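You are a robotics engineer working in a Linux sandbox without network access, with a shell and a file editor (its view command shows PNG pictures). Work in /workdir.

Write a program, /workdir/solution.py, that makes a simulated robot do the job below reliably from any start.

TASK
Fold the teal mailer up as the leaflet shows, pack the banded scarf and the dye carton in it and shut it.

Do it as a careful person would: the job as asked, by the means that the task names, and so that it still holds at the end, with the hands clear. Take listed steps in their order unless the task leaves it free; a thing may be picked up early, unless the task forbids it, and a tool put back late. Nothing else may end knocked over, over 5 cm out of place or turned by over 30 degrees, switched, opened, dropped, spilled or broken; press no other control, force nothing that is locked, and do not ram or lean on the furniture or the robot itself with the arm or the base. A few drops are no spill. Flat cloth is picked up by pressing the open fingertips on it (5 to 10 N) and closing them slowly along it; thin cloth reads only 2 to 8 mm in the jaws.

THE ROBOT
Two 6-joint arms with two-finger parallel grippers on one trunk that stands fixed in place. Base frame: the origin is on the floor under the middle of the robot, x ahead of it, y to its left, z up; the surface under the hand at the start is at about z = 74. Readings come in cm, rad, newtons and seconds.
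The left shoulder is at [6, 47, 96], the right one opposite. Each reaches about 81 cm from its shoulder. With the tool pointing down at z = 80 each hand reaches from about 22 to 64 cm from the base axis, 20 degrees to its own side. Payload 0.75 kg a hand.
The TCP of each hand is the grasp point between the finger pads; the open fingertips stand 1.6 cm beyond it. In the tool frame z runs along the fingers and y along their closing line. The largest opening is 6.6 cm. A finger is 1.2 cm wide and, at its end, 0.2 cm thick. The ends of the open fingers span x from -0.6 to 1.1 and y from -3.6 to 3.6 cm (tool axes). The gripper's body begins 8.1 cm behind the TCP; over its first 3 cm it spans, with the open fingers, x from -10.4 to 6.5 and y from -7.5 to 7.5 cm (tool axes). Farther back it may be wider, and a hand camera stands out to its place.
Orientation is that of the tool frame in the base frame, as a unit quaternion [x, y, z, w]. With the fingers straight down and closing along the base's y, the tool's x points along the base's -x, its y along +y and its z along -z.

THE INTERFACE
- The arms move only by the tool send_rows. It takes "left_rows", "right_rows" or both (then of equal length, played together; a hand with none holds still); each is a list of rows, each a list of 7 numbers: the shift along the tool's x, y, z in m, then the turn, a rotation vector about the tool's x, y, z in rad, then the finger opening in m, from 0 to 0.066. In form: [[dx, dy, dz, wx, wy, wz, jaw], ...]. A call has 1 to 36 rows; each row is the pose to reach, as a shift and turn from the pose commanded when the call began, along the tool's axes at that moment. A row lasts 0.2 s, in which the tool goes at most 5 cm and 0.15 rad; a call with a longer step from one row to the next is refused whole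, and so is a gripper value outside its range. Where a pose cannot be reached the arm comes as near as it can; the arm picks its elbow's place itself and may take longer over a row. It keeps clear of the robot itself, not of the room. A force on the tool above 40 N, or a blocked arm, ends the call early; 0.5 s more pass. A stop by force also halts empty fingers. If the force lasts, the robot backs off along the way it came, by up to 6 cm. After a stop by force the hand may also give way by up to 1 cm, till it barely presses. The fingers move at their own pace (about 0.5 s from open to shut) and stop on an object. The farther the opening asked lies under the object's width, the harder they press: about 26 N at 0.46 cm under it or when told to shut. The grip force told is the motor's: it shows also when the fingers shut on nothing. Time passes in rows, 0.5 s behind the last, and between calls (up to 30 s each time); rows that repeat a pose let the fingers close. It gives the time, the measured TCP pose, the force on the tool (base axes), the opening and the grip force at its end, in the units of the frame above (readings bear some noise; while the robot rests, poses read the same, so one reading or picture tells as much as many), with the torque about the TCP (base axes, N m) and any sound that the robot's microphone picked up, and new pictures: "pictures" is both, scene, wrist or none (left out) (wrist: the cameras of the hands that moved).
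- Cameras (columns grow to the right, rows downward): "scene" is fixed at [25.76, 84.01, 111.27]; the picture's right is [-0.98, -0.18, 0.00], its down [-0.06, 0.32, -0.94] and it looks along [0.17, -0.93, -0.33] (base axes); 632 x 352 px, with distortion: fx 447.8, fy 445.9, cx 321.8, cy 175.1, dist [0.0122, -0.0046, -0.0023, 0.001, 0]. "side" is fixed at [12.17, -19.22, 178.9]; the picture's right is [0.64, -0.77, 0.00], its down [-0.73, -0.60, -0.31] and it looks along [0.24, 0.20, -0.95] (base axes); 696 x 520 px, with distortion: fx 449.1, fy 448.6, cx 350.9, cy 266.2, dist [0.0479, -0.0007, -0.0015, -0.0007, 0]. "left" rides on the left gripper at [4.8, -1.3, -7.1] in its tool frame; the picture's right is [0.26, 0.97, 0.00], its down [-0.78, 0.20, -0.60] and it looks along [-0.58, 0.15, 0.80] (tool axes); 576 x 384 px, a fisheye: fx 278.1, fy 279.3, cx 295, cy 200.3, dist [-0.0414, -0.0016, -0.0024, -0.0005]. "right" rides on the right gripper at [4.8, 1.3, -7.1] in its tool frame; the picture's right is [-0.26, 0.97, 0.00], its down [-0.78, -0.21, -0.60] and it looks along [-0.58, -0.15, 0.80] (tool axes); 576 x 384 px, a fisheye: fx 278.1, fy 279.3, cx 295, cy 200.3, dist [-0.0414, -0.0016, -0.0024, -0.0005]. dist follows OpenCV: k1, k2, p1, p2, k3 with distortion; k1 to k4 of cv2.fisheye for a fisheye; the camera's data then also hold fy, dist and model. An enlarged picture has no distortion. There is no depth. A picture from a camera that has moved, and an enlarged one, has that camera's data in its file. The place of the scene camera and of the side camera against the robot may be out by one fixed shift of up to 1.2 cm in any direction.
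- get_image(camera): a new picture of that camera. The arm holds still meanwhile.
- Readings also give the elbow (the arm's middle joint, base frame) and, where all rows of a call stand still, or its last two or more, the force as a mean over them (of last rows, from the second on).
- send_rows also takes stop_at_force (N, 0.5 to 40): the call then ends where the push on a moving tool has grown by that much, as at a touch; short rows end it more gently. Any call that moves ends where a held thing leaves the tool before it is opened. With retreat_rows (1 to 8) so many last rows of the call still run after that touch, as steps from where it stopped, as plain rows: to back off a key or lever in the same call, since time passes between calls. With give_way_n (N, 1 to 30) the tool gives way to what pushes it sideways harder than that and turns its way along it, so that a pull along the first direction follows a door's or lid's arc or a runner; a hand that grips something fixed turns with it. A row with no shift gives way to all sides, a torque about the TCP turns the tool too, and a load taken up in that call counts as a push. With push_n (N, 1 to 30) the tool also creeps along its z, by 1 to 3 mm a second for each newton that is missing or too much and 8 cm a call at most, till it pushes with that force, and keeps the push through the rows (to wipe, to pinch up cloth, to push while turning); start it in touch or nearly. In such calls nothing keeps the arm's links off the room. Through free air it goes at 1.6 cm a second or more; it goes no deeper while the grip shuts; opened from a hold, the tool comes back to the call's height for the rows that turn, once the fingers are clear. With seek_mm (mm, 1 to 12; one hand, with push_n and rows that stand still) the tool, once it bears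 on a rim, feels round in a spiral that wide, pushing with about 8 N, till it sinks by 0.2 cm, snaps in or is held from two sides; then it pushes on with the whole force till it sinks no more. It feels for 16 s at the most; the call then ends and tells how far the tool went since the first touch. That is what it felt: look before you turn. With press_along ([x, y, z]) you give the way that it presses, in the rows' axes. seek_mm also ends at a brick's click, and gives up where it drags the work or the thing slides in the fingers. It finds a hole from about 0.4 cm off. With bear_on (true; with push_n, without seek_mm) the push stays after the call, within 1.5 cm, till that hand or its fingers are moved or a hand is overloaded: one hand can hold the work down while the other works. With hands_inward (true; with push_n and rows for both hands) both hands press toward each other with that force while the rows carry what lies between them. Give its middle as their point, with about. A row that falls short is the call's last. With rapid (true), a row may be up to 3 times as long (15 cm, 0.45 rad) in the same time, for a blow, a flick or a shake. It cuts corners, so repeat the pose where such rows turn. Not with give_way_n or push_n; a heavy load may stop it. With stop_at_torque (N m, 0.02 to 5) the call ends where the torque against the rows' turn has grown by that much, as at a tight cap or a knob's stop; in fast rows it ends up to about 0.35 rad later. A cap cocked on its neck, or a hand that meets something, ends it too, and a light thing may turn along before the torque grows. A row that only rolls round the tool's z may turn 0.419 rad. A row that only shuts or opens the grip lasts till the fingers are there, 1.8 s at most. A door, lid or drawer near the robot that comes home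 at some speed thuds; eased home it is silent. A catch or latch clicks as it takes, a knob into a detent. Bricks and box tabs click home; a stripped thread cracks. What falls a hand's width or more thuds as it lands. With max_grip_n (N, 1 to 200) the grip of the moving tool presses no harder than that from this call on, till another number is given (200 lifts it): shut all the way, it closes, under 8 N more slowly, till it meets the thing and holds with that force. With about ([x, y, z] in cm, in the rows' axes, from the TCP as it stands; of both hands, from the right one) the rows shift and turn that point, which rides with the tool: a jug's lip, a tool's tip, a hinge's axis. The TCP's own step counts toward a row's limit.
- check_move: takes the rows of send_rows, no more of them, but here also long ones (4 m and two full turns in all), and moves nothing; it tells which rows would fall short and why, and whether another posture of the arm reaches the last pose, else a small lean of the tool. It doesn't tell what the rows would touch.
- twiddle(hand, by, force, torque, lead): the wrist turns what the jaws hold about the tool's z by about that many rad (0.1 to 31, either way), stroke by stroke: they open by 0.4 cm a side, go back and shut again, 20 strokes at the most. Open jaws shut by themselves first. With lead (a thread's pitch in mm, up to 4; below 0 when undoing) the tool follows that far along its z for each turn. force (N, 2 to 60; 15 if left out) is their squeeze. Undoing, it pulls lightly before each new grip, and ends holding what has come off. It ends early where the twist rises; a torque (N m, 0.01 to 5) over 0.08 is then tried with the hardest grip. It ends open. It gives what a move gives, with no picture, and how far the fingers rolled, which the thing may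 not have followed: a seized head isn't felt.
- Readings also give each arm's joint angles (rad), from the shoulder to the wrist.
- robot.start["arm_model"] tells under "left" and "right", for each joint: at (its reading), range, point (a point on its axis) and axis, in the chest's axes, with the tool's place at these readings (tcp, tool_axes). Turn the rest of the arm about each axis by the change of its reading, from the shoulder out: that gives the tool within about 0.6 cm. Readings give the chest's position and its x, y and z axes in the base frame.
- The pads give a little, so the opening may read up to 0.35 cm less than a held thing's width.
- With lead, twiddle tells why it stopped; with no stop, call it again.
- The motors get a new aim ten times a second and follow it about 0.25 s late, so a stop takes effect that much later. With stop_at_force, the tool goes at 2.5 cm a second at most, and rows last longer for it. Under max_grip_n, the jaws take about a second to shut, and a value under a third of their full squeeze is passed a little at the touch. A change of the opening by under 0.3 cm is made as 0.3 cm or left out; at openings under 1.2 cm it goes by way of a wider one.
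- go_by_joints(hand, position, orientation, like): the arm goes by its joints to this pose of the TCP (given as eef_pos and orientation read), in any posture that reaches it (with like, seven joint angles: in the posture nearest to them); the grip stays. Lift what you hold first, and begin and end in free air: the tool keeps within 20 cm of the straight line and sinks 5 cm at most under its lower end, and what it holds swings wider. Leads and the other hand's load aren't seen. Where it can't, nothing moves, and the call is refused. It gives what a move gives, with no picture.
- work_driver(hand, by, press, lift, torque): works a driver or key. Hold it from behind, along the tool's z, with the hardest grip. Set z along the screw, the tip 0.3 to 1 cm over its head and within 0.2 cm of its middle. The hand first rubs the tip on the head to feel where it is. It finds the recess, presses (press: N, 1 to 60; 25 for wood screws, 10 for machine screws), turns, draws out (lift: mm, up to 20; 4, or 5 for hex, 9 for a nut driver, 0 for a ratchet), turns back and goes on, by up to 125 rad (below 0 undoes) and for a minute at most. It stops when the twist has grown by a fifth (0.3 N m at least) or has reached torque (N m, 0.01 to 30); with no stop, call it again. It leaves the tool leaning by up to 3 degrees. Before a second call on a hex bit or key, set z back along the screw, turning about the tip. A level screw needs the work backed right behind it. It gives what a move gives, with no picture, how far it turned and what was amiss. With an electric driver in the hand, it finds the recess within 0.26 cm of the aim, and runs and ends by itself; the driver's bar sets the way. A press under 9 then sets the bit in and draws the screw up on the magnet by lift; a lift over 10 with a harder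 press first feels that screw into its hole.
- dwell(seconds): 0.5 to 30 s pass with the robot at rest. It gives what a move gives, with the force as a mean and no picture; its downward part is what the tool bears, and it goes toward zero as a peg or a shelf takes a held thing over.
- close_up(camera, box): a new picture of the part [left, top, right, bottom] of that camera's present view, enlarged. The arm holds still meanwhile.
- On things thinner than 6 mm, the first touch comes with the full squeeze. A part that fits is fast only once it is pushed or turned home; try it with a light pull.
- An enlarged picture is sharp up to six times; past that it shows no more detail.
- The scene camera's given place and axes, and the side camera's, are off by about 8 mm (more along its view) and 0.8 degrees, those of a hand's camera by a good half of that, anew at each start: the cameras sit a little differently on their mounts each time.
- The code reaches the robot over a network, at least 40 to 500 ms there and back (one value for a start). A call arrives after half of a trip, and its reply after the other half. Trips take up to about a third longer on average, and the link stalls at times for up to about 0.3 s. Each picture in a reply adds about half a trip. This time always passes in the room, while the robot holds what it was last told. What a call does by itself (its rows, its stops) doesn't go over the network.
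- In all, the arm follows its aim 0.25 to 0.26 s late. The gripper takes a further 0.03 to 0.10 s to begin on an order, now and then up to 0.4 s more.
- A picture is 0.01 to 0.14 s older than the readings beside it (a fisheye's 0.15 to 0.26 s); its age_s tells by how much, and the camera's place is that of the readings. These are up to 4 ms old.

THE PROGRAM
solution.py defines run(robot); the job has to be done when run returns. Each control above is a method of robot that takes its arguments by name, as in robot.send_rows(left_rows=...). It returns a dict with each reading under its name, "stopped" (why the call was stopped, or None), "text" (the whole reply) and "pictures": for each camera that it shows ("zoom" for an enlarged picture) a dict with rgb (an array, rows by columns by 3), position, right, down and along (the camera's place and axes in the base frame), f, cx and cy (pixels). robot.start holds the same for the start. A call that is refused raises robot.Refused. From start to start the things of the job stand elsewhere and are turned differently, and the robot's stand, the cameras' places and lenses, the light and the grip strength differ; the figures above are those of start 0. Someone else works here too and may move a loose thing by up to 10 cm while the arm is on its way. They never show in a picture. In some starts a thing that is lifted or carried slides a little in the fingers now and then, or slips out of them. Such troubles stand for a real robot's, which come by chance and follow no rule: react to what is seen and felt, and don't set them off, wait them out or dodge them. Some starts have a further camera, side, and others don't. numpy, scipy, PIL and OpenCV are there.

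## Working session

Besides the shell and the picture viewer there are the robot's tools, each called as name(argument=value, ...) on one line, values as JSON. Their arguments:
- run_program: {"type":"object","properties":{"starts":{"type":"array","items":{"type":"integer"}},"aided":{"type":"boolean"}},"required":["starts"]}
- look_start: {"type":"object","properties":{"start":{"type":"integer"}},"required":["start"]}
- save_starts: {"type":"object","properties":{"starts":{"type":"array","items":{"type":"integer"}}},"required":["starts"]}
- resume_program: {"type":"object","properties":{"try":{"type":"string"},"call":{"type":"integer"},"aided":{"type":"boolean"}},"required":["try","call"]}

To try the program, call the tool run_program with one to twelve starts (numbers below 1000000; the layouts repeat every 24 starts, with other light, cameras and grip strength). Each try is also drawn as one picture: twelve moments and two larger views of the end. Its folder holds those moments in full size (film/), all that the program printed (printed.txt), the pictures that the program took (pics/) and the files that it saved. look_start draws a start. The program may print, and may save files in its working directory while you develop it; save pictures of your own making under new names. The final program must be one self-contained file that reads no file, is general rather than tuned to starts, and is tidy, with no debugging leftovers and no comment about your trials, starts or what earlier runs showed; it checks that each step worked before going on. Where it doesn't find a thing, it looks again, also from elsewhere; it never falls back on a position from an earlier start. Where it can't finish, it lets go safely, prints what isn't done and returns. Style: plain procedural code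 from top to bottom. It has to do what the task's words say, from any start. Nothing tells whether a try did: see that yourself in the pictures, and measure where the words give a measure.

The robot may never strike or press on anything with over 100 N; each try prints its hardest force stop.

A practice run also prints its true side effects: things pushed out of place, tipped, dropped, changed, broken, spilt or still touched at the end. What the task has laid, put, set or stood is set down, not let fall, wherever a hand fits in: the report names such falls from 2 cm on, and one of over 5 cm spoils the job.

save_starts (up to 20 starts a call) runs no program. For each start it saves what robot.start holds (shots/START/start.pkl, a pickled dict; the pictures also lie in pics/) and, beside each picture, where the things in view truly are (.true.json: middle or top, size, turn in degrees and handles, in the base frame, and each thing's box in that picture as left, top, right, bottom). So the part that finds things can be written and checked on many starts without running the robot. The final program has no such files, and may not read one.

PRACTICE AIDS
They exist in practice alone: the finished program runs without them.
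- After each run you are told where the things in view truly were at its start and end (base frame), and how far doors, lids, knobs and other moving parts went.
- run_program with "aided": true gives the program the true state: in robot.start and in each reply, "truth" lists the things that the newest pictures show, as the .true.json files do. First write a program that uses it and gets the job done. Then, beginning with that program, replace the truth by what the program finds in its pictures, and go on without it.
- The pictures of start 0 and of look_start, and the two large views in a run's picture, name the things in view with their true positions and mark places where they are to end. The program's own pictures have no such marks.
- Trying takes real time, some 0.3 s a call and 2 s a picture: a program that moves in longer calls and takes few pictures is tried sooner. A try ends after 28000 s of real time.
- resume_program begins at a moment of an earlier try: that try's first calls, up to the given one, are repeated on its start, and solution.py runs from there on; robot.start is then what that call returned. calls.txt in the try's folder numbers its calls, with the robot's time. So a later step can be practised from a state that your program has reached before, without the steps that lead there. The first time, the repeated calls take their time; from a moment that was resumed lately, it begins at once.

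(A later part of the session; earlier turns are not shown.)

```bash
cd /workdir && ls && ls src exp runs && cat src/a_head.py src/b_arm.py
```

```text
an1.py
an2.py
an3.py
an4.py
an5.py
an6.py
an7.py
an8.py
an9.py
build.sh
cal20.pkl
chk.py
d1.py
d2.py
dry.py
exp
fing.py
geo0.py
kin.py
last.sh
lib0.py
map0.py
model.py
mos.py
outl.py
p1.py
pics
plan.py
poses.pkl
rect0.py
runs
shots
solution.py
src
st0.py
start0
summ.py
truth0.pkl
exp:
e1.py
e10.py
e11.py
e12.py
e13.py
e14.py
e15.py
e16.py
e17.py
e18.py
e19.py
e2.py
e3.py
e4.py
e5.py
e6.py
e7.py
e8.py
e9.py

runs:
003_start0
004_start17
005_start20
006_start7
007_start7
008_start7
009_start7
010_start7
011_start7
012_start7
013_start7
014_start7
015_start7
016_start7
017_start7
018_start7
019_start7
020_start7
021_start7
022_start7
023_start7
024_start7
025_start7
026_start7
027_start7
028_start7

src:
a_head.py
b_arm.py
c_model.py
d_cal.py
f_fold.py
x_dev.py
"""Folds a roll-end tuck-top mailer, packs a scarf and a dye carton in it and shuts it. Lengths are in cm."""
from types import SimpleNamespace

import cv2
import numpy as np
from scipy.ndimage import map_coordinates
from scipy.spatial.transform import Rotation

HANDS = ("left", "right")
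SIDE = {"left": -1, "right": 1}
TABLE = 74.0
UP = np.array([0.0, 0.0, 1.0])
OPEN = 6.6

W = SimpleNamespace(robot=None, arm={}, pose=None, angle={}, reply=None)


# ---------------------------------------------------------------- geometry

def unit(v):
    v = np.asarray(v, float)
    return v / np.linalg.norm(v)


def turn(v):
    """Rotation matrix of a rotation vector."""
    a = np.sqrt(v[0] * v[0] + v[1] * v[1] + v[2] * v[2])
    if a < 1e-12:
        return np.eye(3)
    k = np.array([[0, -v[2], v[1]], [v[2], 0, -v[0]], [-v[1], v[0], 0]]) / a
    return np.eye(3) + np.sin(a) * k + (1 - np.cos(a)) * k @ k


def turn_of(matrix):
    return Rotation.from_matrix(matrix).as_rotvec()


def about(axis, degrees):
    return turn(unit(axis) * np.radians(degrees))


def project(cam, points):
    d = (np.asarray(points) - cam["position"]) @ cam["R"]
    x, y, z = d[..., 0], d[..., 1], d[..., 2]
    k = cam.get("dist", np.zeros(5))
    if cam.get("model") == "fisheye":
        r = np.hypot(x, y) + 1e-9
        t = np.arctan2(r, z)
        t2 = np.minimum(t, 1.6) ** 2
        s = t * (1 + t2 * (k[0] + t2 * (k[1] + t2 * (k[2] + t2 * k[3])))) / r
        u, v = x * s, y * s
    else:
        z = np.maximum(z, 1e-3)
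        x, y = x / z, y / z
        r2 = np.minimum(x * x + y * y, 2)
        s = 1 + r2 * (k[0] + r2 * (k[1] + r2 * k[4]))
        u = x * s + 2 * k[2] * x * y + k[3] * (r2 + 2 * x * x)
        v = y * s + k[2] * (r2 + 2 * y * y) + 2 * k[3] * x * y
    return np.stack([cam["cx"] + cam["f"] * u, cam["cy"] + cam.get("fy", cam["f"]) * v], -1)


def camera_of(picture):
    u, _, vt = np.linalg.svd(np.array([picture["right"], picture["down"], picture["along"]], float).T)
    return dict(picture, R=u @ vt, position=np.array(picture["position"], float))


def nudged(cam, d):
    return dict(cam, position=cam["position"] + d[:3], R=turn(d[3:]) @ cam["R"])


def sample(image, uv):
    return map_coordinates(image, [uv[..., 1], uv[..., 0]], order=1, mode="nearest")


# ---------------------------------------------------------------- the arms

JOINTS = [0, 1, 3, 4, 5, 6]
STIFFNESS = np.array([120.0, 115.0, 170.0, 30.0, 60.0, 8.0])
LEAD = np.array([[-3, -45, -12, -1, -4, -4], [3, -5, 3, 5, 4, 4]]) / 1000


class Stuck(Exception):
    """The job cannot go on."""


def make_arm(start, hand):
    model = start["arm_model"][hand]
    chest = np.array(start["chest position"], float).round(1)
    axes = np.array(model["axis"])[JOINTS]
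    return SimpleNamespace(
        q0=np.array(model["at"])[JOINTS], point=np.array(model["point"])[JOINTS] + chest,
        axis=axes / np.linalg.norm(axes, axis=1)[:, None], range=np.array(model["range"])[JOINTS],
        tcp=np.array(model["tcp"]) + chest, tool=Rotation.from_matrix(np.array(model["tool_axes"]).T).as_matrix(),
        q=np.array(start[hand + "_joint angles"])[JOINTS], offset=np.zeros(6), lead=LEAD.copy(), way=np.full(6, 0.5),
        force=np.zeros(3), lost=False, jaw=start[hand + "_grip_width"], mount=None, goal=None,
        command=(np.array(start[hand + "_eef_pos"]), Rotation.from_quat(start[hand + "_orientation"]).as_matrix()))


def forward(arm, q):
    """TCP position, tool axes, Jacobian and joint places at the joint angles q."""
    rot, shift, axes, points = np.eye(3), np.zeros(3), [], []
    for i in range(6):
        axes.append(rot @ arm.axis[i])
        points.append(rot @ arm.point[i] + shift)
        step = turn(arm.axis[i] * (q[i] - arm.q0[i]))
        shift = shift + rot @ (arm.point[i] - step @ arm.point[i])
        rot = rot @ step
    p, axes, points = rot @ arm.tcp + shift, np.array(axes), np.array(points)
    return p, rot @ arm.tool, np.vstack([np.cross(axes, p - points).T, axes.T]), points


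def inverse(arm, p, rot, q):
    q = np.array(q, float)
    for _ in range(60):
        p1, r1, jac, _ = forward(arm, q)
        miss = np.r_[p - p1, turn_of(rot @ r1.T) * 20]
        if np.linalg.norm(miss) < 2e-3:
            break
        jac[3:] *= 20
        d = np.linalg.solve(jac.T @ jac + 0.05 * np.eye(6), jac.T @ miss)
        q = np.clip(q + d * min(1, 0.3 / np.abs(d).max()), arm.range[:, 0] + 0.03, arm.range[:, 1] - 0.03)
    return q, np.linalg.norm(miss)


def tool_pose(hand):
    arm = W.arm[hand]
    return forward(arm, arm.q + arm.offset)[:2]


def take_readings(reply):
    W.reply = reply
    for hand, arm in W.arm.items():
        arm.q = np.array(reply[hand + "_joint angles"])[JOINTS]


def densify(arm, path, speed, spin):
    """Rows of (position, axes, jaw, force) from the arm's last goal through the path's poses."""
    rows, (p0, r0), jaw0, f0 = [], arm.goal, arm.jaw, arm.force
    for p, rot, jaw, f in path:
        w = turn_of(rot @ r0.T)
        n = int(np.ceil(max(1, np.linalg.norm(p - p0) / speed, np.linalg.norm(w) / spin, np.linalg.norm(f - f0) / 3)))
        rows += [(p0 + (p - p0) * t, turn(w * t) @ r0, jaw0 + (jaw - jaw0) * t, f0 + (f - f0) * t)
                 for t in np.arange(1, n + 1) / n]
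        p0, r0, jaw0, f0 = p, rot, jaw, f
    return rows


def joint_loads(jac):
    """How hard the arm's weight bears on each joint, against a middling reach."""
    return np.array([1, (25 + abs(jac[2, 1])) / 75, (15 + abs(jac[2, 2])) / 45, 1, 1, 1])


def motor_aim(arm, q, way, force):
    """The pose to command so that the soft joints, which trail by sag and friction, stand at q and exert the force."""
    jac = forward(arm, q)[2]
    lead = (arm.lead[0] * (1 - way) + arm.lead[1] * way) * joint_loads(jac)
    return forward(arm, q - arm.offset + lead + jac[:3].T @ force / 100 / STIFFNESS)[:2]


def motor_rows(arm, rows):
    """For each row to send: the pose to command, the jaw, and the goal, force, joints and joint ways it stands for."""
    last, way = inverse(arm, *arm.goal, arm.q + arm.offset)[0], arm.way
    out, (p0, r0) = [], arm.command
    for p, rot, jaw, force in rows:
        q, miss = inverse(arm, p, rot, last)
        if miss > 0.3:
            raise Stuck("a pose is out of the arm's reach")
        last, way = q, np.clip(way + (q - last) / 0.004, 0, 1)
        p1, r1 = motor_aim(arm, q, way, force)
        w = turn_of(r1 @ r0.T)
        n = int(np.ceil(max(1, np.linalg.norm(p1 - p0) / 4.9, np.linalg.norm(w) / 0.147)))
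        out += [((p0 + (p1 - p0) * t, turn(w * t) @ r0), jaw, (p, rot), force, q, way) for t in np.arange(1, n + 1) / n]
        p0, r0 = p1, r1
    return out


def play(paths, speed=3.0, spin=0.11, hold=0, free=False, pictures=None, **options):
    """Moves the hands along paths of true poses. In free air the miss at the end refines the motor model."""
    plans = {hand: motor_rows(W.arm[hand], densify(W.arm[hand], path, speed, spin)) for hand, path in paths.items()}
    count = max(len(rows) for rows in plans.values()) + hold
    for first in range(0, count, 36):
        call = dict(options, pictures=pictures) if pictures and first + 36 >= count else dict(options)
        for hand, rows in plans.items():
            arm = W.arm[hand]
            part = [rows[min(k, len(rows) - 1)] for k in range(first, min(first + 36, count))]
            p0, r0 = arm.command
            call[hand + "_rows"] = [[*(r0.T @ (p - p0) / 100).tolist(), *turn_of(r0.T @ rot).tolist(), jaw / 100]
                                    for (p, rot), jaw, *_ in part]
            arm.command, arm.jaw, arm.goal, arm.force, _, arm.way = part[-1]
        take_readings(W.robot.send_rows(**call))
        if W.reply["stopped"]:
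            for hand, arm in W.arm.items():
                arm.goal, arm.force, arm.way, arm.lost = tool_pose(hand), np.zeros(3), np.full(6, 0.5), True
                arm.command = motor_aim(arm, arm.q + arm.offset, arm.way, arm.force)
            return W.reply
    for hand, rows in plans.items() if free else ():
        arm, q = W.arm[hand], rows[-1][4]
        if arm.lost:
            arm.command, arm.lost = motor_aim(arm, arm.q + arm.offset, arm.way, arm.force), False
            continue
        miss = np.clip(q - arm.q - arm.offset, -0.02, 0.02) / joint_loads(forward(arm, q)[2])
        moved = np.abs(q - rows[max(0, len(rows) - 4)][4]) > 0.004
        arm.lead += 0.4 * miss * moved * [arm.way == 0, arm.way == 1]
    return W.reply


def posture(arm, p, rot):
    """Joint angles for a pose, with the elbow up and the wrist bent downward."""
    for twist, roll in ((0, 0), (0, 2), (0, -2), (1.2, -2), (-1.2, 2), (1.2, 1), (-1.2, -1)):
        q, miss = inverse(arm, p, rot, [arm.q[0], 0.2, 1.6, twist, 1.0, roll])
        if miss < 0.05 and q[4] > 0.1:
            return q
    return None


def flight(hand, *poses):
    """A path through the poses on which the fingertips go straight and the wrist's joints turn evenly."""
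    arm, path = W.arm[hand], []
    (p0, r0), jaw0 = arm.goal, arm.jaw
    q = q0 = inverse(arm, p0, r0, arm.q + arm.offset)[0]
    for p1, r1, jaw1, force in poses:
        q1 = posture(arm, p1, r1)
        if q1 is None:
            raise Stuck("a pose is out of the arm's reach")
        steps = int(np.abs(q1 - q0)[3:].max() / 0.3) + 1
        for t in np.arange(1, steps) / steps:
            q = np.r_[q[:3], (q0 + (q1 - q0) * t)[3:]]
            for _ in range(8):
                p, rot, jac, _ = forward(arm, q)
                q[:3] += np.linalg.solve(jac[:3, :3].T @ jac[:3, :3] + 30 * np.eye(3), jac[:3, :3].T @ (p0 + (p1 - p0) * t - p))
            path.append((*forward(arm, q)[:2], jaw0 + (jaw1 - jaw0) * t, np.zeros(3)))
        path.append((p1, r1, jaw1, force))
        p0, q0, q, jaw0 = p1, q1, q1, jaw1
    return path


def fly(**poses):
    """Moves hands through free air, each through its list of poses."""
    play({hand: flight(hand, *stops) for hand, stops in poses.items()}, speed=4.0, spin=0.13, free=True)
```

```bash
cd /workdir && cat src/c_model.py src/d_cal.py src/f_fold.py src/x_dev.py
```

```text
# ---------------------------------------------------------------- the mailer
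# Its frame: origin in the middle of the bottom, x to the right side wall, y to the lid.

HALF = 0.15


def mirrored(half):
    return half + [(-x, y) for x, y in half[::-1]]


def make_panels():
    """name: (parent, point on the crease, direction of the crease, outline in the flat blank)"""
    ear = [(9.0, 5.97), (13.76, 5.97), (14.17, 6.4), (14.17, 10.09), (11.68, 11.49), (9.0, 11.66)]
    notch = [(0.0, -10.8), (0.55, -10.94), (0.95, -11.33), (1.1, -11.86)]
    corner = [(7.7, 26.28), (7.55, 27.05), (7.09, 27.78), (6.33, 28.29), (5.62, 28.44)]
    wing = [(8.22, 12.23), (9.02, 12.32), (9.9, 12.68), (10.76, 13.27), (11.76, 14.26), (12.65, 15.39),
            (13.52, 16.78), (13.52, 20.25), (8.22, 22.13)]
    panels = {
        "base": (None, None, None, mirrored([(9.33, -5.65), (9.33, 5.65)])),
        "front": ("base", (0, -5.65), (-1, 0), mirrored(notch + [(9.0, -11.86), (9.0, -5.65)])[:-1]),
        "back": ("base", (0, 5.65), (1, 0), mirrored([(9.0, 5.65), (9.0, 11.96)])),
        "lid": ("back", (0, 11.96), (1, 0), mirrored([(8.22, 11.96), (8.22, 22.86)])),
        "tuck": ("lid", (0, 22.86), (1, 0), mirrored([(7.7, 22.86)] + corner))}
    for hand, s in SIDE.items():
        for name, parent, x, outline in (
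                ("outer", "base", 9.33, [(9.33, -5.75), (15.63, -5.75), (15.63, 5.75), (9.33, 5.75)]),
                ("top", hand + " outer", 15.63, [(15.63, -5.33), (16.3, -5.32), (16.3, 5.32), (15.63, 5.33)]),
                ("inner", hand + " top", 16.3, [(16.3, -5.32), (22.3, -5.03), (22.3, 5.03), (16.3, 5.32)]),
                ("front ear", "front", 9.0, [(x, -y) for x, y in ear[::-1]]),
                ("back ear", "back", 9.0, ear),
                ("wing", "lid", 8.22, wing)):
            panels[hand + " " + name] = (parent, (s * x, 0), (0, -s), [(s * a, b) for a, b in outline][::s])
    return panels


PANELS = make_panels()
SLOTS = [[(x - 0.25, y - 1.2), (x - 0.25, y + 1.2), (x + 0.25, y + 1.2), (x + 0.25, y - 1.2)]
         for x in (-8.65, 8.65) for y in (-2.96, 2.96)]


def mailer_axes(pose=None):
    return about(UP, np.degrees((W.pose if pose is None else pose)[2]))


def in_world(points, pose=None):
    """Base-frame place of points given in the mailer's frame, with z from the table."""
    pose = W.pose if pose is None else pose
    return np.asarray(points, float) @ mailer_axes(pose).T + [pose[0], pose[1], TABLE]


def in_mailer(points):
    return (np.asarray(points, float) - [W.pose[0], W.pose[1], TABLE]) @ mailer_axes()


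def panel_frames(angle):
    """For each panel, the turn and shift that take it from the flat blank to its place at these crease angles."""
    frames = {}
    for name, (parent, point, direction, _) in PANELS.items():
        rot, shift = frames.get(parent, (np.eye(3), np.zeros(3)))
        if parent and angle.get(name, 0):
            step, pivot = about([*direction, 0], angle[name]), np.array([*point, HALF])
            rot, shift = rot @ step, shift + rot @ (pivot - step @ pivot)
        frames[name] = rot, shift
    return frames


def on_panel(name, point, angle):
    rot, shift = panel_frames(angle)[name]
    return rot @ point + shift


def flat_outline():
    """Points on the cut edges of the flat blank's upper face, and the outward normals there."""
    outlines = [np.array(p[3], np.float32) for p in PANELS.values()]
    points, normals = [], []
    for i, outline in enumerate(outlines + [np.array(s) for s in SLOTS]):
        for a, b in zip(outline, np.roll(outline, -1, 0)):
            length = np.linalg.norm(b - a)
            normal = np.array([b[1] - a[1], a[0] - b[0]]) / length
            for s in np.arange(0.2, length - 0.19, 0.25) if length > 0.6 else []:
                q = a + (b - a) * s / length
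                on_tab = abs(q[0]) > 22.2 and 1.6 < abs(q[1]) < 4.3
                beside = tuple(map(float, q + 0.08 * normal))
                joined = i < len(outlines) and any(cv2.pointPolygonTest(o, beside, False) >= 0 for o in outlines)
                if not on_tab and not joined:
                    points.append([*q, 2 * HALF])
                    normals.append([*normal, 0])
    return np.array(points), np.array(normals)


FLAT_POINTS, FLAT_NORMALS = flat_outline()


# ---------------------------------------------------------------- seeing the fingers and the flat blank

def finger_corners(jaw, s):
    """Corners of the last 3.2 cm of a finger in the tool frame: four at its end, four behind."""
    y = jaw / 2
    return np.array([(0.87, y, 1.6), (0.87, y + 0.21, 1.6), (-0.11, y + 0.21, 1.6), (-0.11, y, 1.6),
                     (1.52, y + 0.31, -1.6), (1.52, y + 1.57, -1.6), (-1.25, y + 1.57, -1.6),
                     (-1.25, y + 0.31, -1.6)]) * [1, s, 1]


def finger_silhouette(jaw, eye):
    """Points on the fingers' outline as seen from eye, with the edge's direction and the way out of the finger."""
    faces = [(0, 1, 2, 3), (0, 1, 5, 4), (1, 2, 6, 5), (2, 3, 7, 6), (3, 0, 4, 7)]
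    found = []
    for s in (1, -1):
        c = finger_corners(jaw, s)
        facing = []
        for f in faces:
            n = np.cross(c[f[2]] - c[f[0]], c[f[3]] - c[f[1]])
            facing.append(n @ (c[f[0]] - c.mean(0)) * (n @ (eye - c[f[0]])) > 0)
        for i in range(5):
            for j in range(i):
                ends = c[sorted(set(faces[i]) & set(faces[j]))]
                if len(ends) == 2 and facing[i] != facing[j] and np.linalg.norm(ends[1] - ends[0]) > 0.5:
                    along = unit(ends[1] - ends[0])
                    found += [(p, along, unit(p - c.mean(0)))
                              for p in np.linspace(ends[0] + 0.15 * along, ends[1] - 0.15 * along, 12)]
    return [np.array(a) for a in zip(*found)]


def edge_normals(cam, points, along, outward):
    uv = project(cam, points)
    n = (project(cam, points + 0.02 * along) - uv)[:, ::-1] * [1, -1]
    n /= np.linalg.norm(n, axis=1)[:, None] + 1e-9
    return uv, n * np.sign(np.sum(n * (project(cam, points + 0.02 * outward) - uv), 1))[:, None]


def find_drop(image, uv, normal, reach, ratio):
    """Where, within reach pixels along each normal, the image falls most steeply to under ratio of its value."""
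    steps = np.arange(-reach - 3, reach + 3.1, 0.5)
    profile = sample(image, uv[:, None] + steps[None, :, None] * normal[:, None])
    fall = profile[:, :-4] - profile[:, 4:]
    score = fall[:, 4:-4] * (profile[:, 10:-2] < ratio * profile[:, :-12]) / (1 + (steps[6:-6] / reach) ** 2)
    k, i = score.argmax(1) + 4, np.arange(len(uv))
    a, b, c = fall[i, k - 1], fall[i, k], fall[i, k + 1]
    shift = steps[k + 2] + np.clip(0.25 * (a - c) / np.minimum(a - 2 * b + c, -1e-3), -0.5, 0.5)
    return uv + shift[:, None] * normal, score.max(1)


def align_camera(cam, points, seen, normal, weight, scale, stiffness, home=None):
    """Moves the camera so that the points fall on the edges seen. Gives it, the misses and the information matrix."""
    for _ in range(3):
        miss = np.sum((project(cam, points) - seen) * normal, 1)
        jac = np.array([np.sum((project(nudged(cam, d), points) - seen) * normal, 1) - miss
                        for d in np.eye(6) * 1e-4]).T / 1e-4
        w = weight / (1 + (miss / scale) ** 2)
        info = jac.T @ (jac * w[:, None])
        away = np.r_[cam["position"] - home["position"], turn_of(cam["R"] @ home["R"].T)] if home else np.zeros(6)
        cam = nudged(cam, -np.linalg.solve(info + np.diag(stiffness), jac.T @ (w * miss) + stiffness * away))
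    return cam, miss, info


def fit_mount(reply, hand):
    """The hand camera's true place in the tool frame, from the fingers in its picture."""
    home = camera_of(reply["pictures"][hand])
    rot = Rotation.from_quat(reply[hand + "_orientation"]).as_matrix()
    home.update(position=rot.T @ (home["position"] - reply[hand + "_eef_pos"]), R=rot.T @ home["R"])
    bright = cv2.GaussianBlur(home["rgb"][..., 1].astype(np.float32), (0, 0), 0.6)
    cam = home
    for reach in (30, 25, 15, 8, 4, 3, 2):
        points, along, outward = finger_silhouette(reply[hand + "_grip_width"], cam["position"])
        uv, normal = edge_normals(cam, points, along, outward)
        seen, score = find_drop(bright, uv, -normal, reach, 0.65)
        cam, miss, _ = align_camera(cam, points, seen, normal, score > 12, reach / 4,
                                    np.array([0.25, 0.25, 0.25, 1e4, 1e4, 1e4]), home)
    return cam["position"], cam["R"], np.mean((np.abs(miss) < 0.8) & (score > 12))


def hand_camera(hand, picture):
    p, rot = tool_pose(hand)
    place, axes = W.arm[hand].mount
    return dict(picture, position=p + rot @ place, R=rot @ axes)


def fit_flat(cam, pose, reaches=(30, 20, 12, 8, 5, 3, 3)):
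    """The camera's true place against the flat blank, how many edge points agree, and the information matrix."""
    rgb = cv2.GaussianBlur(cam["rgb"].astype(np.float32), (0, 0), 0.7)
    teal, bright = np.clip(rgb[..., 1] - rgb[..., 0], 0, None), rgb.max(2)
    points, outward = in_world(FLAT_POINTS, pose), FLAT_NORMALS @ mailer_axes(pose).T
    for reach in reaches:
        uv, normal = edge_normals(cam, points, np.cross(UP, outward), outward)
        seen, score = find_drop(teal, uv, normal, reach, 0.45)
        good = ((score > 10) & (seen > 3).all(1) & (seen < np.array(teal.shape[::-1]) - 4).all(1)
                & (sample(bright, seen + 7 * normal) > 60))
        cam, miss, info = align_camera(cam, points, seen, normal, good, reach / 5, np.array([5, 5, 5, 500, 500, 500.0]))
    return cam, int((good & (np.abs(miss) < 1)).sum()), info


# ---------------------------------------------------------------- poses in the mailer's frame

def leaning(azimuth, tilt, housing):
    """Tool axes: the fingers point toward azimuth, tilted from straight down; the housing faces its own azimuth."""
    a = np.radians(azimuth)
    return about([np.sin(a), -np.cos(a), 0], tilt) @ about(UP, housing) @ np.diag([-1.0, 1, -1])


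def spot(point, lean, jaw, finger=0, force=(0, 0, 0), side="left"):
    """The pose with a fingertip (finger 0: the middle of both) at point. For the right side it is mirrored."""
    rot = leaning(*lean)
    p = np.asarray(point, float) - rot @ [0.38, finger * (jaw / 2 + 0.1), 1.6]
    flip = np.array([-SIDE[side], 1, 1])
    axes = mailer_axes()
    return in_world(p * flip), axes @ (rot * flip[:, None] * flip[[1, 0, 2]]), jaw, axes @ (np.array(force) * flip)


def on_flap(name, angle, along, radius, lean, jaw, finger=0, push=0, bear=0, gap=0.1, side="left"):
    """A fingertip on the outer face of a flap folded to angle: it pushes the flap on, and bears toward its crease."""
    _, point, direction, _ = PANELS[name]
    angles = {key: W.angle.get(key.replace("left", side), 0) for key in PANELS}
    rot, shift = panel_frames({**angles, name: angle})[name]
    out = np.cross(UP, [*direction, 0])
    flat = np.array([*point, -gap]) + radius * out + along * np.abs([*direction, 0])
    return spot(rot @ flat + shift, lean, jaw, finger, rot @ (push * UP - bear * out), side)


def lifted(hand, height, jaw=None):
    arm = W.arm[hand]
    return arm.goal[0] + height * UP, arm.goal[1], arm.jaw if jaw is None else jaw, np.zeros(3)


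def hold(hand, place, lean, jaw=0.0, force=10, side="left"):
    """Presses the mailer on the table with the fingertips."""
    fly(**{hand: [spot((*place, 9), lean, jaw, side=side), spot((*place, 2.5), lean, jaw, side=side)]})
    play({hand: [spot((*place, 0.9), lean, jaw, side=side)]}, speed=0.7, free=True)
    play({hand: [spot((*place, 0.4), lean, jaw, side=side),
                 spot((*place, 0.4), lean, jaw, force=(0, 0, -force), side=side)]}, speed=0.4)


def let_go(hand, height=9):
    play({hand: [lifted(hand, 0), lifted(hand, 1)]}, speed=1)
    play({hand: [lifted(hand, height - 1)]}, free=True)


def drag(hand, pose):
    """Slides the mailer to a pose under the hand that presses on it."""
    arm, path, start = W.arm[hand], [], W.pose.copy()
    p, rot = in_mailer(arm.goal[0]), mailer_axes().T @ arm.goal[1]
    for t in np.linspace(0, 1, 7)[1:]:
        W.pose = start + (np.array(pose) - start) * t
        path.append((in_world(p), mailer_axes() @ rot, arm.jaw, arm.force))
    play({hand: path}, speed=1.0, spin=0.06)


def catch_edge(hand, name, along, radius, lean, finger, side="left"):
    """Sets an open finger on the table beside a flat flap and brings it against the flap's edge."""
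    def beside(gap, height, down=0, bear=0):
        p, rot, jaw, force = on_flap(name, 0, along, radius + gap, lean, 6.0, finger, bear=bear, gap=-height, side=side)
        return p, rot, jaw, force - down * UP
    fly(**{hand: [beside(0.8, 8), beside(0.8, 3)]})
    play({hand: [beside(0.8, 0.8)]}, speed=0.7, free=True)
    play({hand: [beside(0.8, 0), beside(0.8, 0, 4)]}, speed=0.4)
    play({hand: [beside(0, 0, 4, 4)]}, speed=0.2)
    return beside(0, 0, 0, 4)


import pickle, json, time
np.set_printoptions(precision=2, suppress=True, linewidth=200)
def frame(along, closing):
    z = unit(along); y = unit(np.asarray(closing, float) - z * (z @ np.asarray(closing, float)))
    return np.array([np.cross(y, z), y, z]).T
def lean(az, tilt, housing):
    """tool tilted from vertical toward azimuth az (mailer frame); its housing faces azimuth housing"""
    return about([np.sin(np.radians(az)), -np.cos(np.radians(az)), 0], tilt) @ about(UP, housing) @ np.diag([-1.0, 1, -1])
def mir(h, az): return az if h == 'left' else 180 - az
def at(p, R, jaw, point=None, s=0, force=(0,0,0)):
    point = np.array([0.38, s * (jaw / 2 + 0.1), 1.6]) if point is None else np.asarray(point)
    Rw = mailer_axes() @ R
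    return (in_world(p) - Rw @ point, Rw, jaw, mailer_axes() @ np.array(force,float))
def tip(h, s=0):
    p, R = tool_pose(h)
    return in_mailer(p + R @ np.array([0.38, s * (W.reply[h + '_grip_width'] / 2 + 0.1), 1.6]))
def truth(r=None):
    r = r or W.reply
    return {t['name'].replace('teal mailer ', ''): t for t in r.get('truth', [])}
def tpose(r=None):
    T = truth(r); m = T['teal mailer']; a = np.radians(m['yaw'])
    for n, sg in (('back wall', 1), ('front wall', -1)):
        if n in T:
            d = (np.array(T[n]['pivot']) - m['centre']) * sg; b = np.arctan2(d[1], d[0]) - np.pi / 2
            a = a + np.pi * np.round((b - a) / np.pi); break
    if 'left outer wall' in T and 'right outer wall' in T:
        d = np.array(T['right outer wall']['pivot']) - T['left outer wall']['pivot']; a = np.arctan2(d[1], d[0])
    return np.array([m['centre'][0], m['centre'][1], a])
def short(n): return ''.join(w[0] for w in n.split()) if ' ' in n else n
def tstr(r=None):
    T = truth(r)
    s = ' '.join(f"{short(n)}={t['now']:.0f}" for n, t in sorted(T.items()) if 'now' in t and abs(t['now']) > 0.5)
    if 'teal mailer' in T:
        m = T['teal mailer']; s += f" | M {in_mailer(m['centre'])} yaw {(m['yaw']-np.degrees(W.pose[2])+90)%180-90:.0f} tilt {m.get('tilt')}"
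    return s
def say(tag, h=None, s=0):
    o = f"[{W.reply['clock']:.0f}] {tag}"
    for hh in ([h] if h else HANDS): o += f" {hh[0]}:tip {tip(hh, s)} F {mailer_axes().T @ np.array(W.reply[hh + '_force'])} g {W.reply[hh+'_grip_width']}"
    print(o, tstr(), ('STOP ' + W.reply['stopped'][:90]) if W.reply['stopped'] else '', W.reply.get('sound', '') )
def zoom(name, P, rad, cam='scene'):
    c = camera_of(W.cams[cam]); P = in_world(P); u = project(c, P); s = rad * c['f'] / np.linalg.norm(P - c['position']); H, Wd = c['rgb'].shape[:2]
    r = W.robot.close_up(camera=cam, box=[float(max(0, u[0] - s * Wd / H)), float(max(0, u[1] - s)), float(min(Wd, u[0] + s * Wd / H)), float(min(H, u[1] + s))])
    cv2.imwrite('z_' + name + '.png', r['pictures']['zoom']['rgb'][:, :, ::-1]); return r
def save_state(name):
    st = {k: v for k, v in vars(W).items() if k not in ('robot',)}
    pickle.dump(st, open(name + '.state', 'wb')); print('STATE', name, 'clock', W.reply['clock'])
def load_state(robot, path):
    vars(W).update(pickle.load(open(path, 'rb'))); W.robot = robot
def dev_begin(robot):
    W.robot = robot; W.reply = robot.start; W.cams = robot.start['pictures']
    W.pose = tpose(robot.start)
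    for h in HANDS:
        arm = W.arm[h] = make_arm(robot.start, h)
        m = fit_mount(robot.start, h); arm.mount = m[:2]; print(h, 'mount', m[0], m[2])
    for h in HANDS:
        p = [36.0, -SIDE[h] * 22.0, 96.0]
        take_readings(robot.go_by_joints(hand=h, position=p, orientation=[0, 1, 0, 0]))
        W.arm[h].command = W.arm[h].goal = (np.array(p), np.diag([-1.0, 1, -1]))
def dev_calibrate(views):
    from scipy.optimize import least_squares
    data = {h: [] for h in HANDS}
    for v in views:
        r = play({h: [at(*v[h], OPEN)] for h in v}, hold=2, free=True, pictures='wrist')
        for h in v:
            arm = W.arm[h]; c0 = hand_camera(h, r['pictures'][h])
            c, n, info = max((fit_flat(nudged(c0, np.r_[0, 0, 0, np.random.randn(3) * 0.04 * (k > 0)]), W.pose) for k in range(4 if len(data[h]) < 2 else 1)), key=lambda o: o[1])
            pe = c['position'] - c['R'] @ arm.mount[1].T @ arm.mount[0]
            if n: print(h, n, 'pred err', pe - tool_pose(h)[0], 'track err', tool_pose(h)[0] - arm.goal[0], 'lead', (arm.lead*1000).round().ravel())
            if n > 120: data[h].append((arm.q.copy(), np.zeros(6), pe, c['R'] @ arm.mount[1].T))
            def f(x):
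                o = []
                for q, sl, p, R in data[h]:
                    p1, R1 = forward(arm, q + sl + x)[:2]; o.append(np.r_[p1 - p, turn_of(R1 @ R.T) * 10])
                return np.r_[np.ravel(o), x * 3]
            arm.offset = least_squares(f, arm.offset).x
    print({h: np.degrees(W.arm[h].offset) for h in HANDS})
    return data

def std_cal():
    V=[((14,2,14),30,5,90),((10,-2,9),-20,25,40),((14,2,8),90,25,30),((11,-3,10),-60,20,-20),((13,-2,7),-20,30,70),((13,2,7),30,10,10),((14,0,6),100,20,80)]
    return dev_calibrate([{h:((SIDE[h]*p[0],p[1],p[2]), lean(mir(h,az),t,mir(h,ho))) for h in HANDS} for p,az,t,ho in V])
LOG=[]
_take=take_readings
def take_readings(reply):
    _take(reply); LOG.append(({h:(a.command,a.offset.copy(),a.lead.copy(),a.goal) for h,a in W.arm.items()},{k:v for k,v in reply.items() if k not in('pictures','text')}))
def peek(tag,h=None,s=0,cam='scene'):
    r=W.robot.get_image(camera=cam); W.reply=dict(W.reply,truth=r.get('truth',[])); say(tag,h,s)
def _unused(h,force):
    arm=W.arm[h]; d=arm.command[1].T@(-UP)
    take_readings(W.robot.send_rows(**{h+'_rows':[[0,0,0,0,0,0,arm.jaw/100]]*5},push_n=force,press_along=d.tolist(),bear_on=True))
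def low_finger(R): return -1 if R[2,1]>0 else 1
X_=np.array([1.,0,0])
def look(tag,h='left',s=1,upd=True,cams=None):
    tr=[]
    for c in cams or [h]: tr+=W.robot.get_image(camera=c).get('truth',[])
    W.reply=dict(W.reply,truth=tr); say(tag+f" gf {W.reply[h+'_finger_force']}",h,s)
    if upd and 'teal mailer' in truth():
        p=tpose(); p[2]=W.pose[2]+(p[2]-W.pose[2]+np.pi/2)%np.pi-np.pi/2; W.pose[:]=p
def page(phi,x,r,dive,yaw,lag,jaw,gap=0,N=0,T=0):
    R=about(X_,phi)@about(UP,-yaw)@lean(0,90-dive,90)@about(UP,-lag)
    return at(np.array([x,5.65,0.15])+about(X_,phi)@np.array([0,r,-0.25-gap]),R,jaw,s=1,force=about(X_,phi)@np.array([0,-T,N]))
def shifted(pose,d): return (pose[0]+np.asarray(d,float),*pose[1:])
def here(h,jaw=None): a=W.arm[h]; return (*a.goal,a.jaw if jaw is None else jaw,np.zeros(3))
```

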